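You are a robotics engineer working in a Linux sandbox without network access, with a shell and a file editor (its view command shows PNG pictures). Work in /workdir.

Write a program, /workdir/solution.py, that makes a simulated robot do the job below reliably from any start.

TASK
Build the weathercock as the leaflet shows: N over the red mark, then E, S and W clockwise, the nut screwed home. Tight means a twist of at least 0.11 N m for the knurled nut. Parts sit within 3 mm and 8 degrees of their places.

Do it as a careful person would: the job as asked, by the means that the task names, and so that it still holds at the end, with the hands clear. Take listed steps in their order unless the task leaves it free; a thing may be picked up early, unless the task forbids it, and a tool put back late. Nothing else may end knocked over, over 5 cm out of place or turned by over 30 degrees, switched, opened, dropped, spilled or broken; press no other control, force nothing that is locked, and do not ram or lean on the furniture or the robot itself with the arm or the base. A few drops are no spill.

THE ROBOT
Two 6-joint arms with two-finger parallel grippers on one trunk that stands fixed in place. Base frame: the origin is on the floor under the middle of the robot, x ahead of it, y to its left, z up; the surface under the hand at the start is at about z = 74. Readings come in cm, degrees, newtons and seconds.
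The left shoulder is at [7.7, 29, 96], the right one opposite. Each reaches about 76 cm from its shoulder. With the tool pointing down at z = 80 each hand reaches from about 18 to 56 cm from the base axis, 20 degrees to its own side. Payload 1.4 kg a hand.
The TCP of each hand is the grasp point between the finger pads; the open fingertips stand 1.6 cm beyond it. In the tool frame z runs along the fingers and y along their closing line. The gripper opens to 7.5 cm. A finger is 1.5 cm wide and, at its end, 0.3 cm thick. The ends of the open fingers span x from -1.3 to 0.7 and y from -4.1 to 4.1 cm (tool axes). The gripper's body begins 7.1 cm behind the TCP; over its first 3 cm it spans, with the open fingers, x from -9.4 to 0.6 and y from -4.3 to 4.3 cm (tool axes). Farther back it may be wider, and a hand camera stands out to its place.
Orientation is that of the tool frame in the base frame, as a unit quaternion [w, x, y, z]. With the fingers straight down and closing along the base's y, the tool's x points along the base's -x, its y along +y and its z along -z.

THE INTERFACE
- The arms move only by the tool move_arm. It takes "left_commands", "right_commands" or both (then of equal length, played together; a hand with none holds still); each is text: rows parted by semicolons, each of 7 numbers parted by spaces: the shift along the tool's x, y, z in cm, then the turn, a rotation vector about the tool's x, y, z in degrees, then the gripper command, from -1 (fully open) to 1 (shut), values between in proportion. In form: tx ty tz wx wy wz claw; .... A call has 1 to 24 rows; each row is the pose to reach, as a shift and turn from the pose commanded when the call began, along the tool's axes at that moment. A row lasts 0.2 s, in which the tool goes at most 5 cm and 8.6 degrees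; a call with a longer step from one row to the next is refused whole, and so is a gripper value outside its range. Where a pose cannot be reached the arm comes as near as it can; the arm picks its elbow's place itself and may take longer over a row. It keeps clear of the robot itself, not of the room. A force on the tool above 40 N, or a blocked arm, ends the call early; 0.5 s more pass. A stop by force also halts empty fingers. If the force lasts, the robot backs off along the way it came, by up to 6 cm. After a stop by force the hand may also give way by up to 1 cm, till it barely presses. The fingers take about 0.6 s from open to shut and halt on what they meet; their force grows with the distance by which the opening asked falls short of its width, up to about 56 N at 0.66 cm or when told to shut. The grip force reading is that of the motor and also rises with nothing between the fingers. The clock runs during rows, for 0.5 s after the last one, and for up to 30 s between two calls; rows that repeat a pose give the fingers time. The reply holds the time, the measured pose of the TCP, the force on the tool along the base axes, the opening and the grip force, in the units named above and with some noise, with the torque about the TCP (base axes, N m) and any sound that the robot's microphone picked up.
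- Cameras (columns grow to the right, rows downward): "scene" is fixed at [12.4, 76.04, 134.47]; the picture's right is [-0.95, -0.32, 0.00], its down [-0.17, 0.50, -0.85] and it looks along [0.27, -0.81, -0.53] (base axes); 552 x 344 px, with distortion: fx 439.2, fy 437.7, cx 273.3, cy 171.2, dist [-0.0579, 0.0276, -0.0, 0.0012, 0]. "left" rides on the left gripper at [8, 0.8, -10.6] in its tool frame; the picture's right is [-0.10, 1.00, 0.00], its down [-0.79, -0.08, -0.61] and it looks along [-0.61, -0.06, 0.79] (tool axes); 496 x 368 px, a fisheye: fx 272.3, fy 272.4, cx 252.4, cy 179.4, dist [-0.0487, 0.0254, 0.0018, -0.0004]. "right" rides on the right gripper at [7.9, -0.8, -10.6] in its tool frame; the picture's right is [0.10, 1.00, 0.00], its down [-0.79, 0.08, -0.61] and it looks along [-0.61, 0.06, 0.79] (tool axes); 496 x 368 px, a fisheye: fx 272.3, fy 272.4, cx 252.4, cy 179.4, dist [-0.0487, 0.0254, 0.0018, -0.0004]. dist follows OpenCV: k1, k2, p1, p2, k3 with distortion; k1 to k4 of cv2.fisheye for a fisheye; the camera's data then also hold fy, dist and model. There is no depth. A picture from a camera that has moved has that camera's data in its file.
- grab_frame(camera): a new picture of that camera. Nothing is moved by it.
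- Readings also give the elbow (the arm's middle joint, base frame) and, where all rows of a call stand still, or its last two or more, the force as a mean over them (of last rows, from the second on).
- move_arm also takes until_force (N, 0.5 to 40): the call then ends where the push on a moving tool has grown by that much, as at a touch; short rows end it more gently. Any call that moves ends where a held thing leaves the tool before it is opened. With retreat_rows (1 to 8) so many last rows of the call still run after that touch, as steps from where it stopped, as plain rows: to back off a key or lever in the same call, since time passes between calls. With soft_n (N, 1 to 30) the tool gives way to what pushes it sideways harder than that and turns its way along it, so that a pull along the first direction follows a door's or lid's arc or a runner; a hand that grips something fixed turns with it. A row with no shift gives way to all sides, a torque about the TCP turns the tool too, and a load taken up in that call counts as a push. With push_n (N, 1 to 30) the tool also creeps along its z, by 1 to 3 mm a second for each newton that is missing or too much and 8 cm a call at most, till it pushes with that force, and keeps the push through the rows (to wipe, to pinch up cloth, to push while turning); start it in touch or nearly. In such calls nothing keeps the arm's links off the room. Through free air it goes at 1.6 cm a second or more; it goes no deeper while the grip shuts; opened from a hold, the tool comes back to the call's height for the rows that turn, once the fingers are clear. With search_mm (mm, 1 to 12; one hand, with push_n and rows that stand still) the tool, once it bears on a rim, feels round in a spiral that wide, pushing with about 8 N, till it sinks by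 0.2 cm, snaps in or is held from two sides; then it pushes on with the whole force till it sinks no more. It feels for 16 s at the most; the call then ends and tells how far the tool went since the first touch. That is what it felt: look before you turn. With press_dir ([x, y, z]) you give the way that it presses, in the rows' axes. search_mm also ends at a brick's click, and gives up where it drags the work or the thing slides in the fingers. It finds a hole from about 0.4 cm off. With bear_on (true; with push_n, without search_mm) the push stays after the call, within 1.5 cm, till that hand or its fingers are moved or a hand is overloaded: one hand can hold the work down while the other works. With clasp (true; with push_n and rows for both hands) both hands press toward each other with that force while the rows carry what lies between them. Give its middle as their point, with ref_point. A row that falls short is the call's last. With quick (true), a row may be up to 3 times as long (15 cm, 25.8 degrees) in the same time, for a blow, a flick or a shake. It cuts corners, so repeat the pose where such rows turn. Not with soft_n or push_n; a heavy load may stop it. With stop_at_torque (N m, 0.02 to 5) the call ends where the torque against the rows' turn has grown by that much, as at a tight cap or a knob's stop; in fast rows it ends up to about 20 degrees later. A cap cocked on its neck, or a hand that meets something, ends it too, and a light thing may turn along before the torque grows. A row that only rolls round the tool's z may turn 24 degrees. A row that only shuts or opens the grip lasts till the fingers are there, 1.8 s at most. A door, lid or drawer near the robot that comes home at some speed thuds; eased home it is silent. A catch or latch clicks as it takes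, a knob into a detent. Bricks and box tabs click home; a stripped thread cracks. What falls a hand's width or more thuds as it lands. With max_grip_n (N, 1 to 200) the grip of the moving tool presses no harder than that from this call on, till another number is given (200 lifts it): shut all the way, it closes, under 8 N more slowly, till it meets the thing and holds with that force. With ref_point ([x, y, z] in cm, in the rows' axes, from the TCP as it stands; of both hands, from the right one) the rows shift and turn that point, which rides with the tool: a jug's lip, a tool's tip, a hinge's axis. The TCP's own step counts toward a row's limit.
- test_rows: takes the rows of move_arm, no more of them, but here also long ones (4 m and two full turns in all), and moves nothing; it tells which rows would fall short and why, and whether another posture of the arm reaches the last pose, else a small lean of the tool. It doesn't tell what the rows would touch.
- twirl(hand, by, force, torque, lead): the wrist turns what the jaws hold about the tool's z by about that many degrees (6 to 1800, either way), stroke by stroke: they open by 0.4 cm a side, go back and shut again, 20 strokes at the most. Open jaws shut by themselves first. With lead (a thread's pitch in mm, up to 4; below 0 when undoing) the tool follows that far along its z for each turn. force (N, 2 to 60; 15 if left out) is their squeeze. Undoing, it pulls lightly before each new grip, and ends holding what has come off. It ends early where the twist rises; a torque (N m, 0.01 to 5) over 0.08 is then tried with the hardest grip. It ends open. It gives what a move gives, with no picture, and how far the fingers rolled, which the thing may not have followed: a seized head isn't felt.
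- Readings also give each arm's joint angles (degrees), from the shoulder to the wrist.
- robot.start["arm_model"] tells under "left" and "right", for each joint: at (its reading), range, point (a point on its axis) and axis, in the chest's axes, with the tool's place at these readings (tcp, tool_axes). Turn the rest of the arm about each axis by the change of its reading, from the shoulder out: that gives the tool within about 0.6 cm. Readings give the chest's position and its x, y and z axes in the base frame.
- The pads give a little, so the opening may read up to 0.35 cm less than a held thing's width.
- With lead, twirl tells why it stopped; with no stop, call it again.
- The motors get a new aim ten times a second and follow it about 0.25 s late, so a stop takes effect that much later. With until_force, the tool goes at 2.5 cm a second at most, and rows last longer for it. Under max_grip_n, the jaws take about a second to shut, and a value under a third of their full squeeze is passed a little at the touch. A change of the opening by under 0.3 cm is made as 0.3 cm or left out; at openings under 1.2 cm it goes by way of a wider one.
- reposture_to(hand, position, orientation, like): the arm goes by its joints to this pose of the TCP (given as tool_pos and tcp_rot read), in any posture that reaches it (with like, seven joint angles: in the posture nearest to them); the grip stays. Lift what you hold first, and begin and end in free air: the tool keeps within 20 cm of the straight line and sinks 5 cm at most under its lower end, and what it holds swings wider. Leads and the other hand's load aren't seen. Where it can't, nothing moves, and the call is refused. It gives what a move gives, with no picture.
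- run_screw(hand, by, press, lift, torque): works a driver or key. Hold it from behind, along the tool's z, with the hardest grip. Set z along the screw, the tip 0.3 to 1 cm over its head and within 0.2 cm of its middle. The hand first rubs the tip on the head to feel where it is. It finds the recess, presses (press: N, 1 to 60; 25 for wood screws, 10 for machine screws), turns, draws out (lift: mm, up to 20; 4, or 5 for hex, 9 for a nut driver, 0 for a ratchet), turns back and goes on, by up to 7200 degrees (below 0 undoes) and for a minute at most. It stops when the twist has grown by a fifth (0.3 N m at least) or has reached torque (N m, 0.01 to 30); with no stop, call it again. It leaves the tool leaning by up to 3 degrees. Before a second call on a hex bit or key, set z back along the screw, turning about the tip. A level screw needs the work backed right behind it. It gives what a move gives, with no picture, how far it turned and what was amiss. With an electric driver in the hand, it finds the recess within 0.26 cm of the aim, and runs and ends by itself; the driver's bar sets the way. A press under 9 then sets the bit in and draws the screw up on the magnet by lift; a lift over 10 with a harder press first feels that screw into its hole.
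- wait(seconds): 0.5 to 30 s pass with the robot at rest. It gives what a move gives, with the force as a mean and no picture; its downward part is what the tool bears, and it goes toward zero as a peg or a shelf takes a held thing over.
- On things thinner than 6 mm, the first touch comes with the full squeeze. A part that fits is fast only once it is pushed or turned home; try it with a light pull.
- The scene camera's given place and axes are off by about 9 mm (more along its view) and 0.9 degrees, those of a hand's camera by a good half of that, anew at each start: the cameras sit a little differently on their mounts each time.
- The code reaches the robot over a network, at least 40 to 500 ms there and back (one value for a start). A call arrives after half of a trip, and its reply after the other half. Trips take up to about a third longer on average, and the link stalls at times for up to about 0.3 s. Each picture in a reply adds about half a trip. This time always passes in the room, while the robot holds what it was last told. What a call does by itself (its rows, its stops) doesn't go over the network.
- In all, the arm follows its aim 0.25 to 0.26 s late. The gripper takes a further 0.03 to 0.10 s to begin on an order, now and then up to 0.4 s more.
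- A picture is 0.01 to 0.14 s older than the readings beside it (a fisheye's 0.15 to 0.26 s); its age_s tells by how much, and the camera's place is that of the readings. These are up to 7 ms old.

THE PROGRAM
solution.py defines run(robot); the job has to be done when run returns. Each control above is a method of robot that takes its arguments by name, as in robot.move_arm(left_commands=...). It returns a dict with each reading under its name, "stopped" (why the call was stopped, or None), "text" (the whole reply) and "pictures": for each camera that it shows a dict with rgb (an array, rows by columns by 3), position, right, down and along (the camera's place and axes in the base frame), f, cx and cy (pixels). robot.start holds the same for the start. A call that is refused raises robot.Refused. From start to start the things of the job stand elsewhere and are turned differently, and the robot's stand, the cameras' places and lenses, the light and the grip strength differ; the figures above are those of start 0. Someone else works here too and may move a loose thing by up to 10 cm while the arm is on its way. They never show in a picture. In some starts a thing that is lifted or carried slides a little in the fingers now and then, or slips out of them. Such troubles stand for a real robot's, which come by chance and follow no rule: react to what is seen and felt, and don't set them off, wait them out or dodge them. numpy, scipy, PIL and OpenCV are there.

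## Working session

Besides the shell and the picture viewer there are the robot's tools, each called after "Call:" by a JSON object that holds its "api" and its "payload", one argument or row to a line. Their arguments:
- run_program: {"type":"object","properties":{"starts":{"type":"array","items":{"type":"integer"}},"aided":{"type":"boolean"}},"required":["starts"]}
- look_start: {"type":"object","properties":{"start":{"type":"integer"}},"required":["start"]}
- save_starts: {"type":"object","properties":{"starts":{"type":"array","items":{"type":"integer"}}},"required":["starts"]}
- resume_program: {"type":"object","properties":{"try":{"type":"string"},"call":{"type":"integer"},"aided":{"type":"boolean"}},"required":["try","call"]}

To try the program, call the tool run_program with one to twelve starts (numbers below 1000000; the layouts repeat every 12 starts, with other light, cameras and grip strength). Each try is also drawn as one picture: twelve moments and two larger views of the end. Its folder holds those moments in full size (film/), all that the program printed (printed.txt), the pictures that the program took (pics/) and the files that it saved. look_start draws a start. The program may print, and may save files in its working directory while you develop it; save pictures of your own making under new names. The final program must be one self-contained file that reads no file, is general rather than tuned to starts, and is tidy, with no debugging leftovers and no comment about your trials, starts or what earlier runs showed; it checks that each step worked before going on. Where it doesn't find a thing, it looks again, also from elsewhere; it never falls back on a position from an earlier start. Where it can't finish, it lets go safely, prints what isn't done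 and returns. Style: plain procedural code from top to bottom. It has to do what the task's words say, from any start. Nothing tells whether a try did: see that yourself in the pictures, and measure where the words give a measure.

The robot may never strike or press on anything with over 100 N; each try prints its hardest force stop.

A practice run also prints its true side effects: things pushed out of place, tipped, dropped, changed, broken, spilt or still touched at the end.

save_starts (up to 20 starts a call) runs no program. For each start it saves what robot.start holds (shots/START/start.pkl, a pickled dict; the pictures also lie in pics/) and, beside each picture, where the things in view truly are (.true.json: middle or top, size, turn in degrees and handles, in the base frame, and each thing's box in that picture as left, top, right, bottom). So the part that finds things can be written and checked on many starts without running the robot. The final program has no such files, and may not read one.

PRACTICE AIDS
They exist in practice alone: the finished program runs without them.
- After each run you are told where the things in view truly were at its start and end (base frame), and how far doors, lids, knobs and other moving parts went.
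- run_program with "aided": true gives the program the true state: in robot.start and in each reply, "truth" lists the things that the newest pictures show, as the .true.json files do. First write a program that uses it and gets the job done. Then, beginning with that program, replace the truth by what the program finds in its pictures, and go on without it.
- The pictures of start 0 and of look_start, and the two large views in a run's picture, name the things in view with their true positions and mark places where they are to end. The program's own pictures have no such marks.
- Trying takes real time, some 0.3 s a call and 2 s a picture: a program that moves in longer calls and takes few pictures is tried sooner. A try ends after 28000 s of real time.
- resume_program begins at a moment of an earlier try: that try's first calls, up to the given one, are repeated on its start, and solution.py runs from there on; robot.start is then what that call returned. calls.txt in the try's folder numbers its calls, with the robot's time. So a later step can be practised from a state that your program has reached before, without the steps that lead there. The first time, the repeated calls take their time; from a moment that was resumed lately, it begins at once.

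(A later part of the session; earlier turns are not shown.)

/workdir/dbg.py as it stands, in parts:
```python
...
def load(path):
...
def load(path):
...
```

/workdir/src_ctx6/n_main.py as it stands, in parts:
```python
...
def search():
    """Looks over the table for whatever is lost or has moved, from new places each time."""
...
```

View /workdir/runs/035_start1008/film.png

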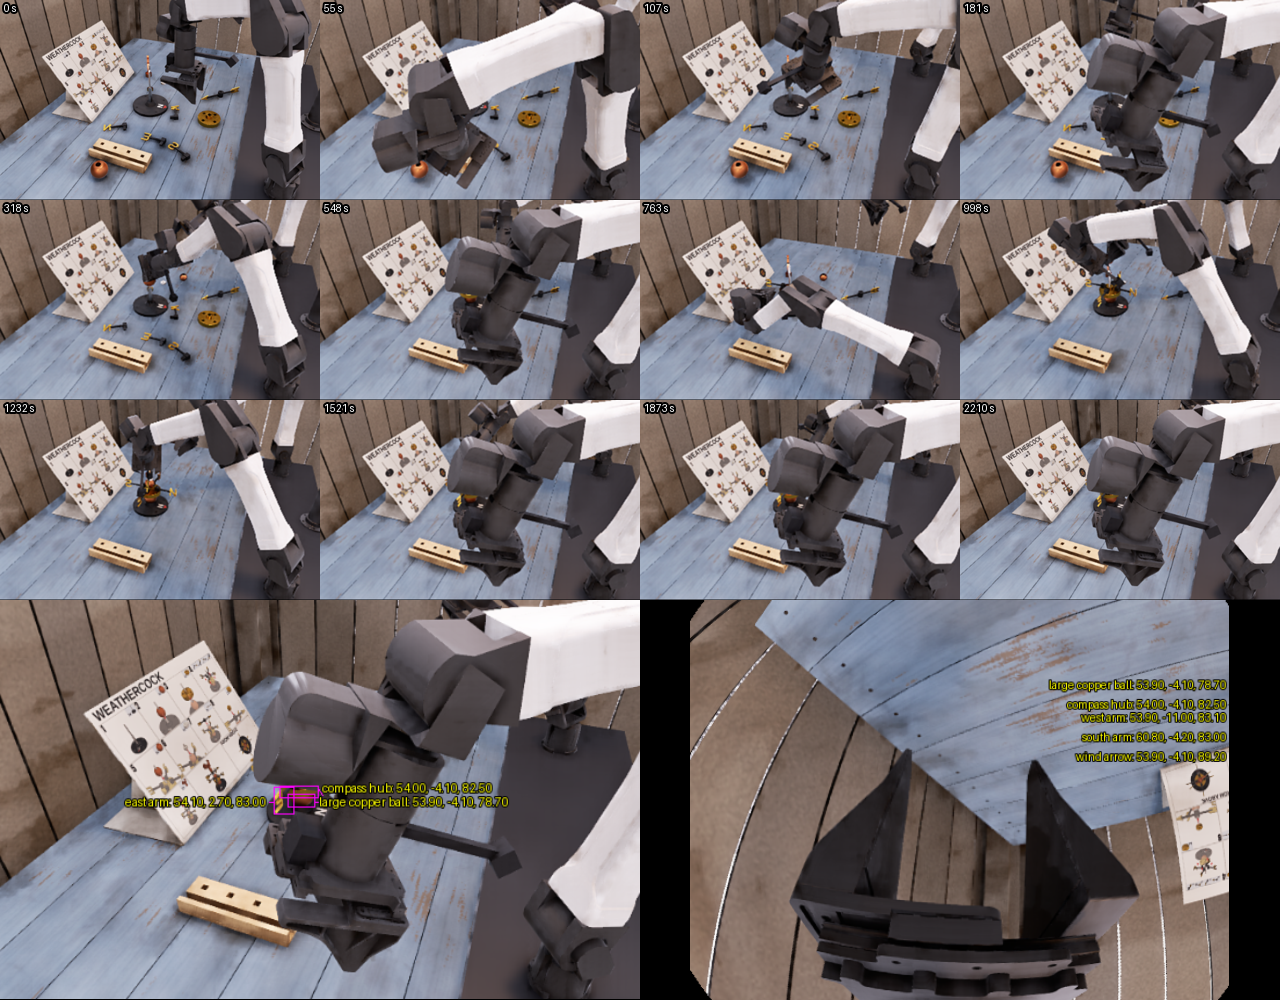

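```bash
cd /workdir && cat src/j_planning.py
```

```text
# ---------------------------------------------------------------- planning grasps

SEATS = {"large ball": 2.4, "hub": 7.0, "small ball": 10.0, "ring": 13.2, "arrow": 14.0, "nut": 17.3, "cockerel": 17.75}
BEARINGS = {"N": 180, "E": 90, "S": 0, "W": -90, "arrow": -70, "cockerel": -70}
SPINDLE, PEG, LIFT, ABOVE, BACK_OFF = 19.6, 1.6, 4.0, 2.0, 5.0
ROD, BREAST = (3.0, 0, 0.8), (0, 0, 5.2)
# Where on the fingers a thing may be held, as x and z of the tool, and what that costs.
PINCHES = [(-0.1, 0.2, 0), (0.05, 0.7, 0.2), (0.15, 1.05, 0.8), (0.35, 1.33, 3.0), (-0.1, 1.3, 3.0)]
UPRIGHT, ENDWISE = [turn("x", 90), turn("x", -90)], [turn("z", 90), turn("z", -90)]
known_grasps = {}


def spins(step, end=360):
    return [turn("z", angle) for angle in range(0, end, step)]


# For each part: the points to hold it by, the closing lines there, its width, and what that costs.
ARM_HOLDS = [((2.2, 0, 0.8), UPRIGHT, 0.5, 0.5), (ROD, UPRIGHT, 0.5, 1), ((4.0, 0, 0.8), UPRIGHT, 0.5, 2.5),
             ((0, 0, 0.8), spins(180), 1.6, 0), ((0, 0, 0), UPRIGHT, 3.2, 0), (ROD, spins(180), 0.5, 4),
             ((0, 0, -0.8), ENDWISE, 1.0, 3)] + [((0, side * y, z), ENDWISE, 1.6, 5) for side in (-1, 1)
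                                                for y, z in ((0.45, 0.1), (0.76, 0.8), (0.66, 1.3), (0.45, 1.5))]
HOLDS = {"large ball": [((0, 0, 2.3), spins(360), 5.3, 0)], "small ball": [((0, 0, 1.6), spins(360), 3.7, 0)],
         "ring": [((0, 0, 0.53), spins(360), 2.4, 0)], "nut": [((0, 0, 0.7), spins(360), 2.8, 0)],
         "hub": [((0, 0, 2.55), spins(45, 90), 2.6, 0), ((0, 0, 2.55), spins(9, 90), 2.6, 8)],
         "arrow": [((0, 0, 1.2), [spin], 2.4, 5 * spin[0, 1] ** 2) for spin in spins(15)]
         + [((0, 0, 2.1), spins(30), 2.4, 6)] + [((x, 0, 1.2), UPRIGHT, 0.5, 8) for x in (-3, 3)],
         "cockerel": [((0, 0, 1.1), spins(30), 3.2, 1), (BREAST, spins(180), 1.0, 0),
                      ((2.4, 0, 7.2), [turn("y", 30) @ axis for axis in ENDWISE], 1.8, 16),
                      ((-3.3, 0, 6.7), [turn("y", -52) @ axis for axis in ENDWISE], 4.2, 16)],
         **dict.fromkeys(LETTERS, ARM_HOLDS)}


def grasps_of(name):
    """The ways to hold a part: the tool's pose in its frame, the point held, the width there and the cost.

    Each also tells from how far back the hand comes, and how much wider than usual it opens.
    """
    if name not in known_grasps:
        points, known_grasps[name] = skin(SHAPES[name]), []
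        manner = {"back": BACK_OFF * (1 + (name == "cockerel")), "wider": 1.5 * (name in ("arrow", "cockerel"))}
        for point, axes, width, cost in HOLDS[name]:
            for axis, angle, (x, z, extra) in itertools.product(axes, range(0, 360, 2 if name in ROUND else 4), PINCHES):
                pose = shift(*point) @ axis @ turn("y", angle) @ shift(-x, 0, -z)
                if (outside(gripper(width + 0.5), carry(inverse(pose), points)).min() > 0.14
                        and outside(gripper(width + 1.0), carry(shift(0, 0, 2) @ inverse(pose), points)).min() > 0.14):
                    known_grasps[name].append({"pose": pose, "point": point, "width": width, "cost": cost + extra, **manner})
    return known_grasps[name]


def mark_tried(name, grasp):
    """Makes a grasp and those like it dearer, so that another is chosen if the part has to be taken again."""
    for other in grasps_of(name):
        other["cost"] += 4 * (abs(other["pose"] - grasp["pose"]).max() < 0.3)


def symmetries(name):
    """The turns about its axis that leave a part as it is."""
    return spins(10 if name in ROUND else 90 if name == "hub" else 360)


def seats_of(name):
    """The poses in which a part is built in, and what each costs."""
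    foot = things["foot"]["pose"]
    if name in LETTERS:
        hub = place_of(things["hub"]) if things["hub"]["on"] else foot @ shift(0, 0, SEATS["hub"])
        sockets = [hub @ spin @ shift(SOCKET_OUT, 0, 1.6) for spin in symmetries("hub")]
        return [(max(sockets, key=lambda socket: socket[:3, 0] @ (foot @ turn("z", BEARINGS[name]))[:3, 0]), 0)]
    seat = foot @ shift(0, 0, SEATS[name]) @ turn("z", BEARINGS.get(name, 0))
    if name in BEARINGS:
        return [(seat @ spin, 30 * (k > 0)) for k, spin in enumerate(spins(30))]
    return [(seat @ spin, 0) for spin in symmetries(name)]


def entry_height(name):
    """How far above its seat a part begins to go on."""
    return PEG if name in LETTERS else SPINDLE - SEATS[name]


def free_spots(name):
    """The emptiest spot in each of some patches of the table near the robot."""
    others = [sample_points(thing) for thing in things.values() if thing["name"] != name and not thing["hand"]]
    others = np.vstack(others + [carry(things["foot"]["pose"], lathe((10, 0)))])
    spots = []
    for x, y in itertools.product((28, 38), (-28, -14, 0, 14, 28)):
        patch = np.array(list(itertools.product(np.arange(x, x + 10, 1.5), np.arange(y - 6, y + 7, 1.5))))
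        room = length(patch[:, None] - others[:, :2]).min(1)
        spots.append((room.max(), patch[room.argmax()]))
    return [spot for room, spot in sorted(spots, key=lambda item: abs(item[1][1]) / 4 - min(item[0], 12))[:7]]


def start_stations(thing):
    """The pose of a lying part, and those into which the shutting fingers would turn it if they came askew."""
    name, pose = thing["name"], thing["pose"]
    stations = [{"kind": "start", "group": "start", "pose": pose @ spin, "cost": 0} for spin in symmetries(name)]
    if name in LETTERS and abs(pose[2, 1]) > 0.9:
        point, skews, cost = ROD, (25, 40, 50, 60), 0.12
    elif name == "cockerel" and pose[2, 2] > 0.9:
        point, skews, cost = BREAST, (12, 20, 28, 36, 44), 0.5
    else:
        return stations
    return stations + [{"kind": "skew", "group": "start", "pose": about(carry(pose, point), turn("z", side * skew)) @ pose,
                        "point": point, "cost": 3 + cost * skew} for skew in skews for side in (-1, 1)]


def rest_stations(thing):
    """Poses in which a part may be put down for a new grasp; those that look the same form a group.

    A part that has tipped over may be laid on its side again, to be turned before it is set upright.
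    """
    name, lay = thing["name"], thing["taken"] @ thing["pose"] if thing["hand"] else thing["pose"]
    undersides = {"back": 0, "front": 0, "end": 2} if name in LETTERS else {"base": 0}
    if name in TIPPING and lay[2, 2] < 0.9:
        undersides.update({"end": 4} if name in ROUND else {"back": 4, "front": 4})
    stations = []
    for underside, cost in undersides.items():
        rest, period = rest_pose(name, underside), 90 if name == "hub" else 1 if name in ROUND and not cost else 360
        stations += [{"kind": "rest", "group": (underside, k, yaw % period), "cost": cost,
                      "pose": shift(*spot) @ turn("z", yaw) @ rest}
                     for k, spot in enumerate(free_spots(name)) for yaw in range(0, 360, 18)]
    return stations


def opening_for(grasp, kind):
    """How wide the fingers open round a part."""
    spare = {"skew": 3.0 if grasp["point"] == ROD else 6.0, "seat": 1.0}.get(kind, 1.4)
    return min(WIDEST, grasp["width"] + spare + grasp["wider"])


def rise_from(name, kind):
    return entry_height(name) + ABOVE if kind == "seat" else LIFT


def reach_costs(hand, name, stations, grasps):
    """For each station and grasp what the arm's posture costs there and above; endless where it cannot be had."""
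    tools, points = np.array([grasp["pose"] for grasp in grasps]), np.array([grasp["point"] for grasp in grasps])
    corners = np.vstack([PALM_SHAPE["corners"], *finger_pieces(2.5)[:2]])
    grace = np.array([grasp.get("grace", 0) for grasp in grasps])
    costs = np.full((len(stations), len(grasps)), np.inf)
    for row, station in zip(costs, stations):
        upward = station["pose"][2] @ tools
        allowed = (upward[:, 2] < 0.1) & ((abs(upward[:, 1]) < 0.3) | (station["kind"] == "seat"))
        allowed &= (points == station.get("point", points)).all(1)
        allowed[allowed] = (upward[allowed, :3] @ corners.T).min(1) + upward[allowed, 3] > TABLE + 0.08 - grace[allowed]
        poses = station["pose"] @ tools[allowed]
        ends = np.array([poses, shift(0, 0, rise_from(name, station["kind"])) @ poses, poses @ shift(0, 0, -grasps[0]["back"])])
        readings = rough_readings(hand, ends)
        room, stretch = joint_room(hand, readings).min(0), np.maximum(0, STRAIGHT + 32 - readings[..., 2].min(0))
        needed = {"rest": 8, "seat": 5}.get(station["kind"], 1.5) - 10 * grace[allowed]
        row[allowed] = np.where(room > needed, 12 / np.maximum(room, 1) + (stretch / 4) ** 2, np.inf)
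        row += station["cost"]
    return costs + [5 + grasp["cost"] / 2 for grasp in grasps]


def room_at(hand, thing, station, grasp, obstacles):
    """The least clearance while the open hand comes to a station or leaves it, and while it lifts or lowers the part.

    A grasp that is yet to be made must leave room at the seat for the part to have swung a little between the pads.
    """
    name, kind, pose = thing["name"], station["kind"], station["pose"] @ grasp["pose"]
    gap, rise = opening_for(grasp, kind), rise_from(name, kind)
    itself = [(thing["shape"], thing["pose"] if kind == "skew" else station["pose"])]
    steps = [(pose @ shift(0, 0, -back), gap, itself) for back in np.arange(0, grasp["back"] + 0.1, BACK_OFF / 3)]
    steps += [(shift(0, 0, height) @ pose, grasp["width"], []) for height in np.linspace(rise, 1.5, math.ceil(rise / 2))]
    grace = grasp.get("grace", 0)
    if kind == "seat" and not grace:
        held_at = carry(inverse(grasp["pose"]), grasp["point"])
        steps += [(pose @ about(held_at, turn("y", swing)), grasp["width"], []) for swing in (-4, 4)]
    least = 3 * height_of(gripper(gap), pose) - 0.15 + 3 * grace
    if kind in ("rest", "skew"):
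        least = min(least, separation([(thing["shape"], station["pose"])], obstacles) - (0.2 if kind == "skew" else 1.5))
    for step, gap, more in steps:
        q = rough_readings(hand, step)
        if least < 0.1 or joint_room(hand, q) < 1:
            return -1.0
        least = min(least, clearance(hand, q, obstacles + more, gap, floor=False) + grace)
    return least


def present_grasp(thing):
    """The grasp in which a part is held now; since it is measured, it needs less margin."""
    return {**thing["grasp"], "pose": inverse(thing["pose"]), "grace": 0.35}


def cheapest_chain(thing, stations, obstacles, most):
    """Searches the graph of stations and grasps, testing for room only along the ways that look best."""
    grasps = grasps_of(thing["name"]) + ([present_grasp(thing)] if thing["hand"] else [])
    costs = np.array([reach_costs(hand, thing["name"], stations, grasps) for hand in HANDS])
    if thing["hand"]:
        costs[1 - HANDS.index(thing["hand"]), :, -1] = np.inf
        costs[:, [thing["regrasp"] and station["kind"] == "seat" for station in stations], -1] = np.inf
    hands, at, held = np.nonzero(costs < np.inf)
    weights, tested = costs[hands, at, held], np.zeros(len(at), bool)
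    groups = list(dict.fromkeys(["start", "goal"] + [station["group"] for station in stations]))
    members = [len(stations) + groups.index(station["group"]) for station in stations]
    first_hold = len(stations) + len(groups)
    holds, size = first_hold + hands * len(grasps) + held, first_hold + 2 * len(grasps)
    start = first_hold + (HANDS.index(thing["hand"]) + 1) * len(grasps) - 1 if thing["hand"] else len(stations)
    goal = len(stations) + 1
    for _ in range(300):
        graph = sparse.csr_matrix((np.r_[weights, np.full(len(stations), 0.001)],
                                   (np.r_[at, :len(stations)], np.r_[holds, members])), (size, size))
        (come, go), (before, _) = sparse.csgraph.dijkstra(graph, False, [start, goal], True)
        if come[goal] > most:
            return None
        nodes = [goal]
        while nodes[0] != start:
            nodes.insert(0, before[nodes[0]])
        chosen = [k for a, b in zip(nodes, nodes[1:]) for k in np.flatnonzero((at == min(a, b)) & (holds == max(a, b)))]
        if tested[chosen].all():
            return [(HANDS[hands[k]], grasps[held[k]], stations[at[k]]) for k in chosen]
        through = weights + np.minimum(come[at] + go[holds], come[holds] + go[at])
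        for k in chosen:
            rivals = np.flatnonzero(~tested & (at == at[k]) & (through < come[goal] + 6))
            for rival in [] if tested[k] else [k, *rivals[np.argsort(through[rivals])[:15]]]:
                if not tested[rival]:
                    room = room_at(HANDS[hands[rival]], thing, stations[at[rival]], grasps[held[rival]], obstacles)
                    weights[rival] += max(0, 0.4 / room - 0.8) if room >= 0.1 else 1e4
                    tested[rival] = True
                    if room >= 0.3:
                        break
    return None


def loose_parts(but):
    return [things[name] for name in PARTS if not things[name]["on"] and name != but]


def obstacles_to(name, built=(), alone=False):
    """What is in the way of a part's handling once the parts in built are in their seats; alone, no loose part is."""
    return [(bulk_of(other), seats_of(key)[0][0] if key in built else place_of(other)) for key, other in things.items()
            if key != name and (key in built or other["on"] or key not in PARTS or not alone)] + [(TRUNK, np.eye(4))]


def plan(thing, obstacles, shun=None):
    """The grasps that bring a part to its seat, as a list of (hand, grasp, station), or None.

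    With a list of shapes to shun, the part is only brought aside, to a spot clear of these.
    """
    name = thing["name"]
    starts = [] if thing["hand"] else start_stations(thing)
    if shun is not None:
        rests = [rest for rest in rest_stations(thing) if not shun or separation([(thing["shape"], rest["pose"])], shun) > 3]
        return cheapest_chain(thing, starts + [{**rest, "group": "goal"} for rest in rests], obstacles, 100)
    seats = [{"kind": "seat", "group": "goal", "pose": seat, "cost": cost} for seat, cost in seats_of(name)]
    return (cheapest_chain(thing, starts + seats, obstacles, 15 if thing["hand"] else 21)
            or cheapest_chain(thing, starts + seats + rest_stations(thing), obstacles, 100))
```

```bash
cd /workdir && ls start0/pics shots 2>/dev/null | head -40; python - <<'EOF'
import json,glob
f=sorted(glob.glob('/workdir/shots/*/pics/*scene*.true.json'))[0]
print(f); 
for t in json.load(open(f)) if isinstance(json.load(open(f)),list) else json.load(open(f)).items(): print(t)
EOF
for d in runs/03[124]_start*; do echo $d $(grep -c Trouble $d/printed.txt) "|" $(grep -E "\] arrow " $d/printed.txt | tail -1 | cut -c1-90) "|" $(grep -E "\] cockerel " $d/printed.txt | tail -1| cut -c1-90); done
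```

```text
shots:
0
1
10
11
2
3
4
5
6
7
8
9

start0/pics:
000_left.json
000_left.png
000_right.json
000_right.png
000_scene.json
000_scene.png
/workdir/shots/0/pics/000_scene.true.json
('time_s', 0.0)
('things', [{'name': 'large copper ball', 'centre': [54.5, 34.2, 76.3], 'size': [5.4, 5.1, 4.6], 'yaw': -177.0, 'tilt': 0, 'foot_top_z': [74.0, 78.6], 'box': [105, 274, 137, 306]}, {'name': 'compass hub', 'centre': [29.0, -3.4, 75.5], 'size': [8.6, 8.6, 3.0], 'yaw': -35.0, 'tilt': 0, 'foot_top_z': [74.0, 77.0], 'box': [293, 187, 332, 215]}, {'name': 'north arm', 'centre': [60.9, 13.8, 74.6], 'size': [8.9, 1.6, 4.2], 'yaw': 27.0, 'tilt': 90, 'foot_top_z': [73.4, 75.7], 'box': [130, 212, 173, 228]}, {'name': 'east arm', 'centre': [44.9, 14.4, 74.6], 'size': [8.9, 1.6, 4.2], 'yaw': -1.0, 'tilt': 90, 'foot_top_z': [73.4, 75.7], 'box': [195, 227, 239, 249]}, {'name': 'south arm', 'centre': [34.9, 16.6, 74.6], 'size': [9.0, 1.6, 4.2], 'yaw': -29.0, 'tilt': 90, 'foot_top_z': [73.4, 75.7], 'box': [242, 240, 279, 271]}, {'name': 'west arm', 'centre': [43.0, -3.2, 74.6], 'size': [9.1, 1.6, 4.3], 'yaw': -67.0, 'tilt': 90, 'foot_top_z': [73.4, 75.7], 'box': [246, 181, 263, 205]}, {'name': 'small copper ball', 'centre': [47.5, -29.6, 75.6], 'size': [3.8, 3.6, 3.2], 'yaw': 73.0, 'tilt': 0, 'foot_top_z': [74.0, 77.2]}, {'name': 'bearing ring', 'centre': [55.6, -23.0, 74.4], 'size': [2.4, 2.4, 0.8], 'yaw': -138.0, 'tilt': 0, 'foot_top_z': [74.0, 74.8], 'box': [232, 143, 241, 150]}, {'name': 'wind arrow', 'centre': [27.9, -21.9, 75.2], 'size': [20.4, 2.4, 2.4], 'yaw': 45.0, 'tilt': 0, 'foot_top_z': [74.0, 76.4], 'box': [299, 147, 365, 171]}, {'name': 'copper cockerel', 'centre': [64.9, -26.6, 79.1], 'size': [10.0, 3.2, 10.3], 'yaw': -64.0, 'tilt': 0, 'foot_top_z': [74.0, 84.3], 'box': [206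, 100, 217, 139]}, {'name': 'knurled nut', 'centre': [59.1, -15.2, 74.6], 'size': [2.8, 2.8, 1.2], 'yaw': -43.0, 'tilt': 0, 'foot_top_z': [74.0, 75.2], 'box': [214, 152, 219, 161]}, {'name': 'weathercock foot', 'centre': [54.0, -4.0, 83.8], 'size': [15.0, 15.0, 19.6], 'yaw': -90.0, 'tilt': 0, 'foot_top_z': [74.0, 93.6], 'box': [182, 111, 244, 203]}])
runs/031_start25 0 | [523] arrow l seat t52 az-72 p1.2 c4.2 r29 | [911] cockerel l seat t61 az-71 p5.2 c4.0 r31
runs/031_start26 0 | [534] arrow l seat t51 az-70 p1.2 c4.8 r32 | [919] cockerel l seat t61 az-71 p5.2 c4.0 r32
runs/031_start27 1 | [662] arrow l seat t50 az-69 p1.2 c4.8 r33 | [1035] cockerel l seat t56 az-71 p5.2 c4.0 r29
runs/031_start28 0 | [525] arrow r seat t36 az69 p1.2 c7.3 r21 | [921] cockerel l seat t64 az-66 p5.2 c4.2 r34
runs/031_start29 4 | [840] arrow l seat t55 az16 p2.1 c13.0 r38 | [1276] cockerel l seat t57 az-73 p5.2 c4.0 r21
runs/031_start31 1 | [533] arrow l seat t44 az-72 p1.2 c4.8 r23 | [984] cockerel l seat t89 az14 p1.1 c5.2 r21
runs/031_start32 1 | [528] arrow r seat t41 az42 p2.1 c10.8 r28 | [992] cockerel l seat30 t86 az-11 p1.1 c5.2 r34
runs/031_start34 1 | [564] arrow r seat t52 az82 p1.2 c6.0 r24 | [936] cockerel l seat t60 az-71 p5.2 c4.0 r31
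runs/031_start35 0 | [571] arrow r seat t54 az63 p1.2 c9.5 r25 | [915] cockerel l seat t56 az-68 p5.2 c4.0 r33
runs/031_start36 0 | [532] arrow l seat t51 az-70 p1.2 c4.8 r28 | [915] cockerel l seat t60 az-70 p5.2 c4.0 r29
runs/032_start37 1 | [602] arrow l seat t51 az-72 p1.2 c4.8 r30 | [995] cockerel l seat t61 az-71 p5.2 c4.0 r31
runs/032_start38 0 | [504] arrow r seat t56 az-26 p1.2 c9.5 r20 | [889] cockerel l seat t59 az-70 p5.2 c4.0 r32
runs/032_start39 1 | [502] arrow l seat t52 az-70 p1.2 c4.8 r33 | [962] cockerel l seat t56 az-71 p5.2 c4.0 r29
runs/032_start40 12 | [699] arrow r seat t40 az70 p1.2 c7.3 r23 | [1068] cockerel r rest(base 28,10) t60 az89 p5.2 c4.2 r44 > r rest(base 28,10) t29 az90
runs/032_start41 1 | [660] arrow l seat t56 az16 p2.1 c13.0 r38 | [999] cockerel l seat t59 az-73 p5.2 c4.0 r22
runs/032_start42 2 | [742] arrow l seat t52 az-70 p1.2 c4.8 r37 | [1099] cockerel l seat t56 az-69 p5.2 c4.0 r34
runs/032_start43 2 | [653] arrow l seat t48 az-57 p1.2 c5.1 r31 | [1119] cockerel l seat t65 az-75 p5.2 c4.2 r31
runs/032_start45 0 | [577] arrow l seat t51 az-69 p1.2 c4.8 r35 | [963] cockerel l seat t55 az-68 p5.2 c4.0 r31
runs/032_start47 0 | [459] arrow l seat t51 az-72 p1.2 c4.8 r34 | [835] cockerel l seat t55 az-72 p5.2 c4.0 r31
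runs/032_start53 1 | [570] arrow l seat t55 az45 p2.1 c10.8 r21 | [996] cockerel l seat t58 az-73 p5.2 c4.0 r22
runs/034_start60 3 | [821] arrow l seat t50 az-73 p1.2 c4.8 r27 | [1193] cockerel l seat t59 az-68 p5.2 c4.0 r28
runs/034_start61 1 | [620] arrow l seat t51 az-70 p1.2 c4.2 r31 | [1006] cockerel l seat t60 az-69 p5.2 c4.0 r31
runs/034_start63 0 | [508] arrow l seat t51 az-68 p1.2 c4.8 r33 | [893] cockerel l seat t55 az-68 p5.2 c4.0 r31
runs/034_start64 0 | [516] arrow r seat t43 az72 p1.2 c7.3 r25 | [916] cockerel l seat t60 az-64 p5.2 c4.0 r31
runs/034_start65 0 | [536] arrow l seat t56 az17 p2.1 c13.0 r38 | [902] cockerel l seat t60 az-73 p5.2 c4.0 r22
runs/034_start66 1 | [533] arrow l seat t56 az42 p2.1 c10.8 r27 | [995] cockerel l seat t56 az-74 p5.2 c4.0 r31
runs/034_start68 1 | [566] arrow r seat t40 az41 p2.1 c10.8 r28 | [941] cockerel l seat t61 az-73 p5.2 c4.0 r30
runs/034_start69 0 | [622] arrow l seat t51 az-71 p1.2 c4.8 r34 | [1008] cockerel l seat t55 az-74 p5.2 c4.0 r29
runs/034_start70 0 | [474] arrow r seat t42 az72 p1.2 c7.3 r22 | [864] cockerel l seat t60 az-64 p5.2 c4.0 r35
runs/034_start71 0 | [457] arrow l seat t49 az-71 p1.2 c4.8 r35 | [817] cockerel l seat t51 az-74 p5.2 c4.0 r29
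```

View /workdir/start0/pics/000_scene.png

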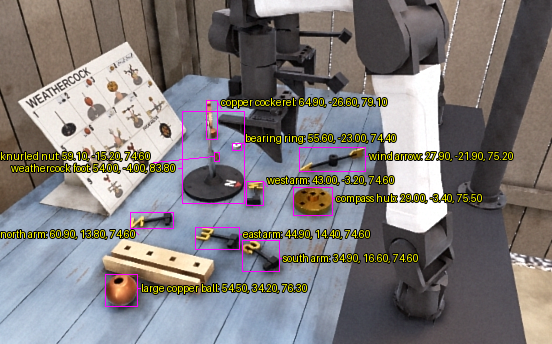

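View /workdir/runs/035_start1002/film.png

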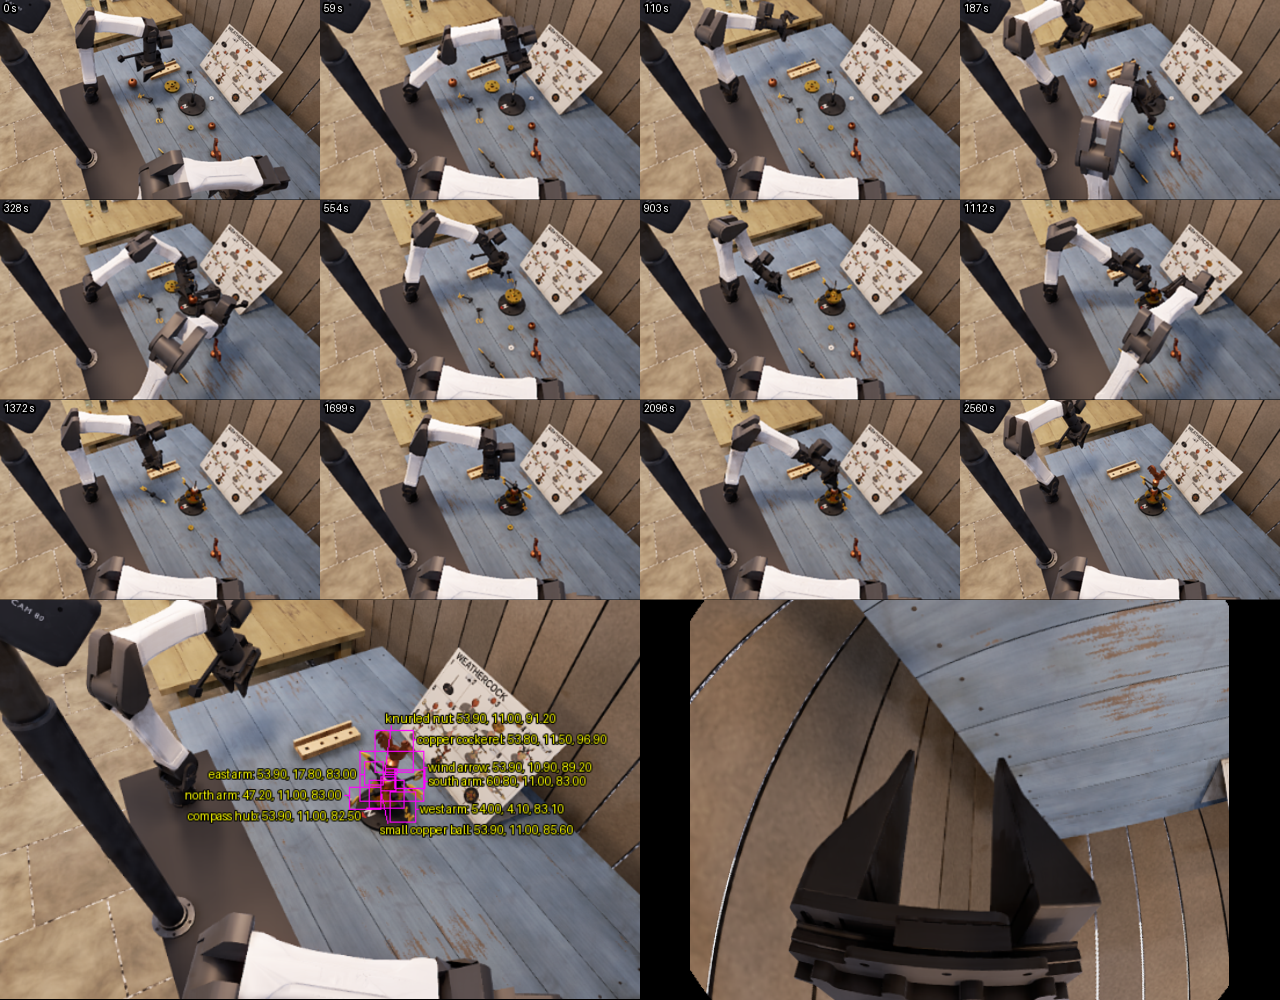

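```bash
cd /workdir && for d in runs/03[0124]_start*; do python - "$d" <<'EOF'
import sys,re
d=sys.argv[1]; cur=None; out={}
for l in open(d+'/printed.txt'):
    m=re.match(r'\s+\[\d+\] (arrow|cockerel|nut|ring) ',l)
    if m and ('seat' in l or 'rest' in l): cur=m.group(1)
    if '] seated' in l and cur in('arrow','cockerel'):
        out[cur]=re.search(r'y(-?\d+)',l).group(1) if re.search(r'y(-?\d+)',l) else None
print(d,out)
EOF
done; cat src/i_finding.py
```

```text
runs/030_start13 {}
runs/030_start14 {'arrow': '-71', 'cockerel': '-71'}
runs/030_start15 {'arrow': '-71'}
runs/030_start16 {}
runs/030_start17 {}
runs/030_start18 {'arrow': '-73', 'cockerel': '-73'}
runs/030_start19 {}
runs/030_start20 {}
runs/030_start21 {'arrow': '-73', 'cockerel': '-71'}
runs/030_start22 {}
runs/030_start23 {'arrow': '-71', 'cockerel': '-69'}
runs/030_start24 {'arrow': '-69'}
runs/031_start25 {'arrow': '-71', 'cockerel': '-70'}
runs/031_start26 {'arrow': '-70', 'cockerel': '-71'}
runs/031_start27 {'arrow': '-72', 'cockerel': '-72'}
runs/031_start28 {'arrow': '-71', 'cockerel': '-67'}
runs/031_start29 {'cockerel': '-71', 'arrow': '-73'}
runs/031_start31 {'arrow': '-72', 'cockerel': '-78'}
runs/031_start32 {'arrow': '-76', 'cockerel': '79'}
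runs/031_start34 {'arrow': '-71', 'cockerel': '-72'}
runs/031_start35 {'cockerel': '-69', 'arrow': '-72'}
runs/031_start36 {'arrow': '-70', 'cockerel': '-69'}
runs/032_start37 {'arrow': '-71', 'cockerel': '-71'}
runs/032_start38 {'arrow': '-68', 'cockerel': '-70'}
runs/032_start39 {'arrow': '-72', 'cockerel': '-72'}
runs/032_start40 {'arrow': '-73'}
runs/032_start41 {'cockerel': '-71', 'arrow': '-73'}
runs/032_start42 {'arrow': '-71', 'cockerel': '-69'}
runs/032_start43 {'arrow': '-73', 'cockerel': '-72'}
runs/032_start45 {'arrow': '-71', 'cockerel': '-70'}
runs/032_start47 {'arrow': '-73', 'cockerel': '-72'}
runs/032_start53 {'cockerel': '-72', 'arrow': '-69'}
runs/034_start60 {'arrow': '-71', 'cockerel': '-68'}
runs/034_start61 {'arrow': '-70', 'cockerel': '-69'}
runs/034_start63 {'arrow': '-69', 'cockerel': '-70'}
runs/034_start64 {'arrow': '-68', 'cockerel': '-66'}
runs/034_start65 {'arrow': '-74', 'cockerel': '-71'}
runs/034_start66 {'arrow': '-72', 'cockerel': '-74'}
runs/034_start68 {'arrow': '-73', 'cockerel': '-71'}
runs/034_start69 {'arrow': '-73', 'cockerel': '-75'}
runs/034_start70 {'arrow': '-68', 'cockerel': '-64'}
runs/034_start71 {'arrow': '-73', 'cockerel': '-73'}
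# ---------------------------------------------------------------- finding things on the table

COLOURS = {"table": ((-0.01, -0.01, 0), (0.05, 0.06, 0.25)), "shadow": ((-0.07, -0.09, -0.6), (0.05, 0.06, 0.4)),
           "black": ((0.12, 0.07, -1.0), (0.05, 0.06, 0.35)), "gold": ((0.3, 0.95, -0.1), (0.12, 0.28, 0.45)),
           "copper": ((0.66, 0.53, -0.8), (0.15, 0.15, 0.5)), "white": ((0.1, 0.12, 0.5), (0.05, 0.06, 0.18)),
           "red": ((1.0, 0.18, -0.5), (0.2, 0.12, 0.3)), "wood": ((0.21, 0.33, 0.3), (0.07, 0.08, 0.3))}
LAYERS = np.array([0.3, 0.8, 1.4, 2.1, 3.0, 4.2, 6.0, 8.0])
CELL = 3 * MAP_STEP
PLAINLY_THERE = 1.2
UNDERSIDES = {"base": (0, 0, -1), "back": (0, -1, 0), "front": (0, 1, 0), "end": (-1, 0, 0)}
YAWS = {"leaflet": range(-30, 31, 3), "hub": range(0, 88, 22)}
PARTS = ["large ball", "hub", "N", "E", "S", "W", "small ball", "ring", "arrow", "nut", "cockerel"]
TIPPING = ("large ball", "small ball", "arrow", "cockerel")
ROUND = ("large ball", "small ball", "ring", "nut")


def rest_pose(name, underside):
    """How a thing lies on the table with that side down, its middle over the origin."""
    shape = SHAPES[name]
    faces = ConvexHull(shape["corners"]).equations
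    face = max(faces, key=lambda face: face[:3] @ UNDERSIDES[underside] / -(face[:3] @ shape["middle"] + face[3]))
    pose = np.eye(4)
    pose[:3, :3] = Rotation.align_vectors([(0, 0, -1)], [face[:3]])[0].as_matrix()
    pose[:3, 3] = *-carry(pose, shape["middle"])[:2], TABLE - face[3]
    return pose


def materials_of(view, colours):
    """For an array of a view's colours how likely each material is, judged against the colour of the table."""
    tint = np.log((colours + 12) / (view["table"] + 12)) @ np.array([(1, -1, 0), (0, 1, -1), (0, 1, 0)]).T
    odds = np.stack([(1 + (((tint - mean) / spread) ** 2).sum(-1) / 6) ** -5 for mean, spread in COLOURS.values()], -1)
    return (odds / (odds.sum(-1, keepdims=True) + 0.001)).astype(np.float32)


def material_cells(views):
    """How surely each cell above the table holds each material: bare table speaks against it, other things less so."""
    places, votes = map_points(np.dstack(np.meshgrid(*(np.arange(1, size, 3) for size in MAP_SIZE)))), 0
    for view in views:
        likely, layers = materials_of(view, cv2.GaussianBlur(view["rgb"].astype(np.float32), (0, 0), 0.6)), []
        near = (30 / length(places - view["camera"][:3, 3])).astype(np.float32) ** 3
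        for height in LAYERS:
            pixels, good = (grid[1::3, 1::3] for grid in map_pixels(view, TABLE + height))
            layers.append(sample(likely, pixels) * (good * near)[..., None])
        votes = votes + np.array(layers)
    total = votes.sum(3, keepdims=True)
    against = 0.75 * votes[..., :2].sum(3, keepdims=True) + 0.25 * total + 0.05
    return votes / (against + 0.75 * votes)


def rub_out(cells, thing):
    """Takes a thing that is known out of the cells."""
    layer, row, column = np.nonzero(cells[..., 2:].max(3) > 0.15)
    points = map_points(np.c_[column, row] * 3 + 1) + np.outer(LAYERS[layer], (0, 0, 1))
    points = carry(inverse(place_of(thing)), points)
    near = np.flatnonzero(length(points - thing["shape"]["middle"]) < thing["shape"]["radius"] + 1)
    near = near[outside(thing["shape"], points[near]) < 0.5]
    cells[layer[near], row[near], column[near]] = 0


def probes(name, rest):
    """Points in and just outside a resting thing, each with its layer, its material's number and its weight."""
    shape = SHAPES[name]
    corners = carry(rest, shape["corners"])
    layers = chance.choice(np.flatnonzero(LAYERS < corners[:, 2].max() - TABLE + 1), 12000)
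    points = np.c_[chance.uniform(corners.min(0)[:2] - 1.5, corners.max(0)[:2] + 1.5, (12000, 2)), TABLE + LAYERS[layers]]
    beyond = np.maximum.reduceat(shape["planes"][:, :3] @ carry(inverse(rest), points).T + shape["planes"][:, 3:], shape["first"])
    chosen, weights, kinds = [], [], []
    for kind in sorted(set(shape["material"]) & set(COLOURS)):
        own = beyond[shape["material"] == kind].min(0)
        for group, weight in ((own < 0.05, 1), ((beyond.min(0) > 0.4) & (own < 1.2), -0.7)):
            members = np.flatnonzero(group)[:120]
            chosen += list(members)
            weights += [weight / len(members) for _ in members]
            kinds += [list(COLOURS).index(kind)] * len(members)
    return points[chosen, :2], layers[chosen], np.array(kinds), np.array(weights) / len(set(kinds))


def likely_poses(name, undersides, cells, count=4):
    """The poses on the table in which a thing best explains the cells, with their scores."""
    found = []
    for underside in undersides:
        rest = rest_pose(name, underside)
        points, layers, kinds, weights = probes(name, rest)
        inner = np.flatnonzero((weights > 0) & (kinds == np.bincount(kinds[weights > 0]).argmax()))
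        anchor = inner[length(points[inner]).argmin()]
        seeds = np.argwhere(cells[layers[anchor], :, :, kinds[anchor]] > 0.35)
        seeds = seeds[::1 + len(seeds) // 2500]
        for yaw in [0] if name in ROUND and underside == "base" else YAWS.get(name, range(0, 360, 6)):
            spots = seeds[:, None] + np.rint((points - points[anchor]) @ turn("z", yaw)[:2, :2].T / CELL).astype(int)
            rows, columns = np.clip(spots, 0, np.subtract(cells.shape[1:3], 1)).transpose(2, 0, 1)
            scores = cells[layers, rows, columns, kinds] @ weights
            for k in np.argsort(-scores)[:40]:
                found.append((scores[k], shift(*map_points(seeds[k, ::-1] * 3 + 1, 0)) @ turn("z", yaw)
                              @ shift(*-points[anchor]) @ rest))
    best = []
    for score, pose in sorted(found, key=lambda item: -item[0])[:600]:
        if len(best) < count and all(differ(pose, other, 1.5, 21) for _, other in best):
            best.append((score, pose))
    return best


def share_seen(view, points, scene):
    """The share of points that a view shows with nothing in front."""
    eye = view["camera"][:3, 3]
    return np.mean(in_picture(view, project(view, points), 15) & (first_hits(scene, eye, points)[0] > 0.99))


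def sample_points(thing):
    points = skin(thing["shape"])
    return carry(place_of(thing), points[::1 + len(points) // 25])


def best_views(thing, views, count=8):
    others, points = [other for other in things.values() if other["name"] != thing["name"]], sample_points(thing)
    return sorted(views, key=lambda view: length(view["camera"][:3, 3] - points.mean(0))
                  / (0.01 + share_seen(view, points, scene_of(view, others))))[:count]


def on_table(thing, shifts=0.5, yaw=6.0):
    """Lets a fit move the thing as it might lie on the table, or as it might lean on something there."""
    rise, tilt = (0.4, 10) if thing.get("leans") else (0.03, 0.8 / thing["shape"]["radius"])
    return loosen(thing, (shifts, shifts, rise), (tilt, tilt, yaw))


def likeness(thing, views):
    """How well the pictures show the thing's brightest material just where it should be, from -1 to 1.

    Where too little of that is in sight, the support of its outline stands in.
    """
    kind = next(kind for kind in ("red", "gold", "copper", "white", "wood") if kind in thing["shape"]["material"])
    others = [other for other in things.values() if other["name"] != thing["name"]]
    corners = np.vstack([piece for piece, made in zip(thing["shape"]["pieces"], thing["shape"]["material"]) if made == kind])
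    expected, seen = [], []
    for view in views:
        eye, pose = view["camera"][:3, 3], thing_pose(thing, view["stances"])
        box = project(view, carry(pose, corners))
        step = max(1, np.ptp(box, axis=0).max() / 50)
        pixels = np.dstack(np.meshgrid(*(np.arange(low - 3 * step, high + 3 * step, step) for low, high in zip(box.min(0), box.max(0)))))
        ends = carry(view["camera"], to_rays(view["lens"], pixels).reshape(-1, 3) * length(carry(pose, corners.mean(0)) - eye))
        own, made = first_hits([(thing["shape"], pose)], eye, ends)
        other, other_made = first_hits(scene_of(view, others), eye, ends)
        valid = in_picture(view, pixels).ravel() & (other > np.minimum(own, 1.05)) & (made != "steel")
        valid &= (other_made != kind) | (own < other)
        expected.append(cv2.GaussianBlur((made == kind).reshape(pixels.shape[:2]).astype(float), (0, 0), 0.6).ravel()[valid])
        seen.append(materials_of(view, sample(view["rgb"], pixels))[..., list(COLOURS).index(kind)].ravel()[valid])
    expected, seen = np.concatenate(expected), np.concatenate(seen)
    if min(expected.sum(), (1 - expected).sum()) < 20:
        return thing["support"]
    return np.corrcoef(expected, seen + 0.02 * chance.normal(size=len(seen)))[0, 1]


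def is_lost(thing):
    return place_of(thing)[2, 3] < 0


def lose(name):
    """Notes that a thing's place is not known."""
    things[name] = new_thing(name, shift(0, 0, -1000))


def worth(thing, views):
    """How well a thing that was just fitted to the views suits them."""
    return thing["support"] + 2 * likeness(thing, views)


def is_there(thing, views):
    """Whether a thing that was just fitted to the views plainly shows in them, by its outline or by its colours."""
    return thing["support"] > 0.62 or worth(thing, views) > PLAINLY_THERE


def find(names, cells, views, fallen):
    """Finds those of some things of like build that are lost, the surest first; fallen ones may lie in more ways."""
    undersides = ["back", "front", "base"] if names[0] in LETTERS or fallen and names[0] in TIPPING else ["base"]
    undersides += ["end"] * (fallen and names[0] in LETTERS)
    names, found = [name for name in names if is_lost(things[name]) and not things[name]["on"]], []
    for name in names:
        for score, pose in likely_poses(name, undersides, cells, 2 + 2 * len(names) + len(undersides) // 2 + 6 * fallen):
            for leans in (False, True)[:1 + (fallen and name in PARTS)]:
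                thing = on_table({**new_thing(name, pose), "leans": leans}, 0.3 + SHAPES[name]["radius"] / 15)
                chosen = best_views(thing, views)
                fit([thing], chosen, things.values(), (24, 12, 6, 3) if name == "leaflet" else (8, 4, 3), play=False)
                found.append((score + worth(thing, chosen) - 0.2 * leans, thing))
    link["cands"] = found  # DBG
    for score, thing in sorted(found, key=lambda item: -item[0]):
        middles = [carry(other["pose"], other["pivot"]) for other in [thing] + [things[name] for name in names]]
        if is_lost(things[thing["name"]]) and length(np.array(middles[1:]) - middles[0]).min() > 1.5 and score > PLAINLY_THERE:
            things[thing["name"]] = thing
            rub_out(cells, thing)
            say("found", thing["name"], middles[0], "%.2f" % score, "leans" * thing["leans"], "up", thing["pose"][2, :3], truth_all(thing["name"]))  # DBG


def survey(views, fallen=False):
    """Makes sure of the things that are known, and looks for the others."""
    cells = material_cells(views)
    for name, thing in list(things.items()):
        if not is_lost(thing) and not thing["on"]:
            chosen = best_views(thing, views)
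            fit([on_table(thing, 0.2, 3)], chosen, things.values(), play=False)
            say("known", name, "%.2f" % worth(thing, chosen))  # DBG
            if not is_there(thing, chosen):
                lose(name)
    for thing in things.values():
        rub_out(cells, thing)
    for name in ("foot", "leaflet", "rack", "hub", "arrow", "cockerel", "large ball", "small ball", "letters", "nut", "ring"):
        find(list(LETTERS) if name == "letters" else [name], cells, views, fallen)
```

```bash
cd /workdir && head -12 runs/035_start1002/calls.txt | cut -c1-260; ls runs/035_start1002/pics | head -8; ls runs/035_start1002/pics | wc -l; cat runs/035_start1002/pics/$(ls runs/035_start1002/pics | grep json | sed -n 5p); grep -n -i "left the tool\|stopped" runs/035_start10*/calls.txt | cut -c1-220 | head -20
```

```text
1 3.9 s move_arm
2 7.8 s move_arm
3 7.9 s grab_frame
4 13.4 s move_arm
5 14.3 s move_arm
6 14.4 s grab_frame
7 20.0 s move_arm
8 25.3 s move_arm
9 27.5 s move_arm
10 27.6 s grab_frame
11 33.1 s move_arm
12 37.8 s move_arm
000_left.json
000_left.png
000_right.json
000_right.png
000_scene.json
000_scene.png
004_left.json
004_left.png
500
{"position": [18.25, -6.04, 100.84], "right": [-0.2726, 0.3135, -0.9097], "down": [-0.3596, 0.8437, 0.3986], "along": [0.8924, 0.4357, -0.1172], "f": 272.3, "cx": 252.4, "cy": 179.4, "fy": 272.4, "dist": [-0.0487, 0.0254, 0.0018, -0.0004], "model": "fisheye", "age_s": 0.17}
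```

```bash
cd /workdir && cat > t60.py <<'EOF'
import sys,glob,os,cv2,numpy as np
run,t0,t1=sys.argv[1],float(sys.argv[2]),float(sys.argv[3])
times={int(l.split()[0]):float(l.split()[1]) for l in open(f'runs/{run}/calls.txt')}
ims=[]
for f in sorted(glob.glob(f'runs/{run}/pics/*.png'),key=lambda f:int(os.path.basename(f).split('_')[0])):
    n=int(os.path.basename(f).split('_')[0]); t=times.get(n-1,0)
    if t0<=t<=t1 and 'scene' not in f:
        im=cv2.resize(cv2.imread(f),None,fx=.66,fy=.66,interpolation=cv2.INTER_AREA); cv2.putText(im,'%s %.0fs'%(os.path.basename(f)[:-4],t),(4,16),0,.5,(0,255,255),1); ims.append(im)
print(len(ims))
ims=ims[:25]
while len(ims)%5: ims.append(ims[0]*0)
cv2.imwrite('v/a.png',np.vstack([np.hstack(ims[i:i+5]) for i in range(0,len(ims),5)]))
EOF
python t60.py 035_start1002 1250 1650
```

```text
43
```

View /workdir/v/a.png

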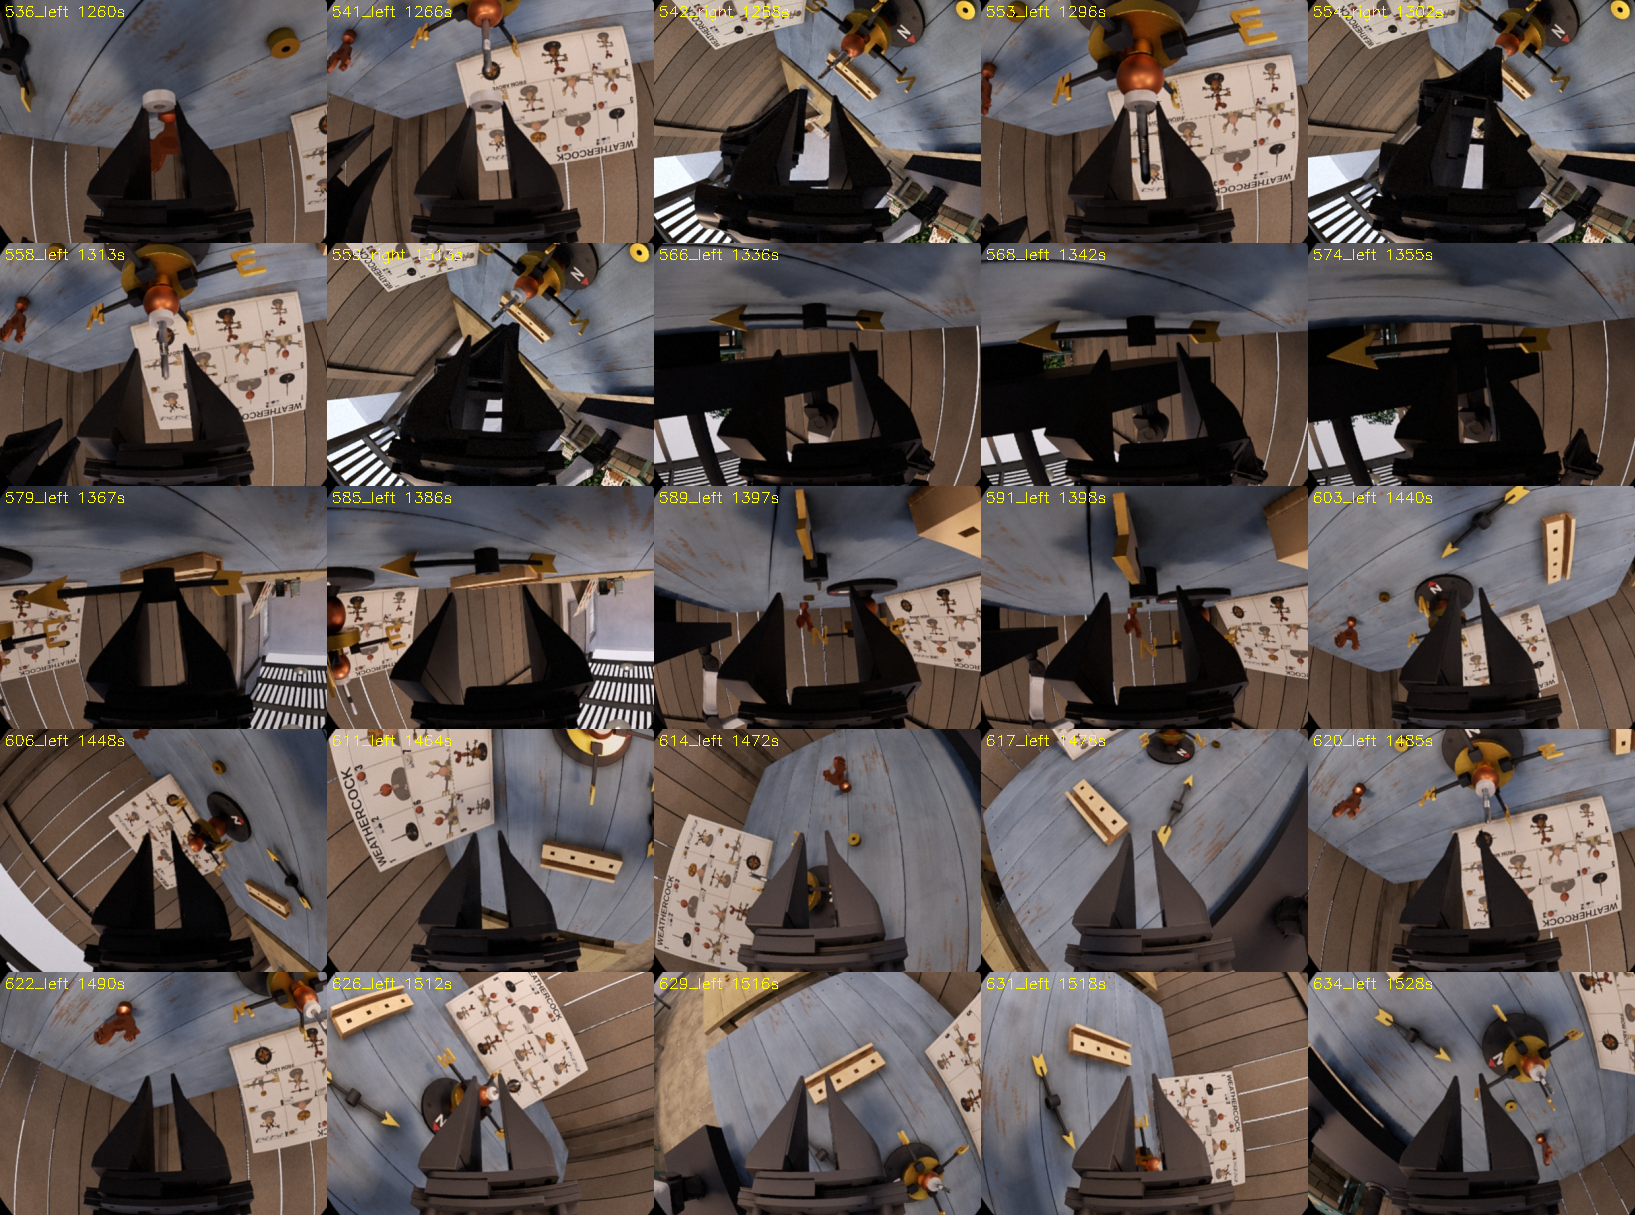

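```bash
cd /workdir && python t60.py 035_start1002 1590 1900
```

```text
36
```

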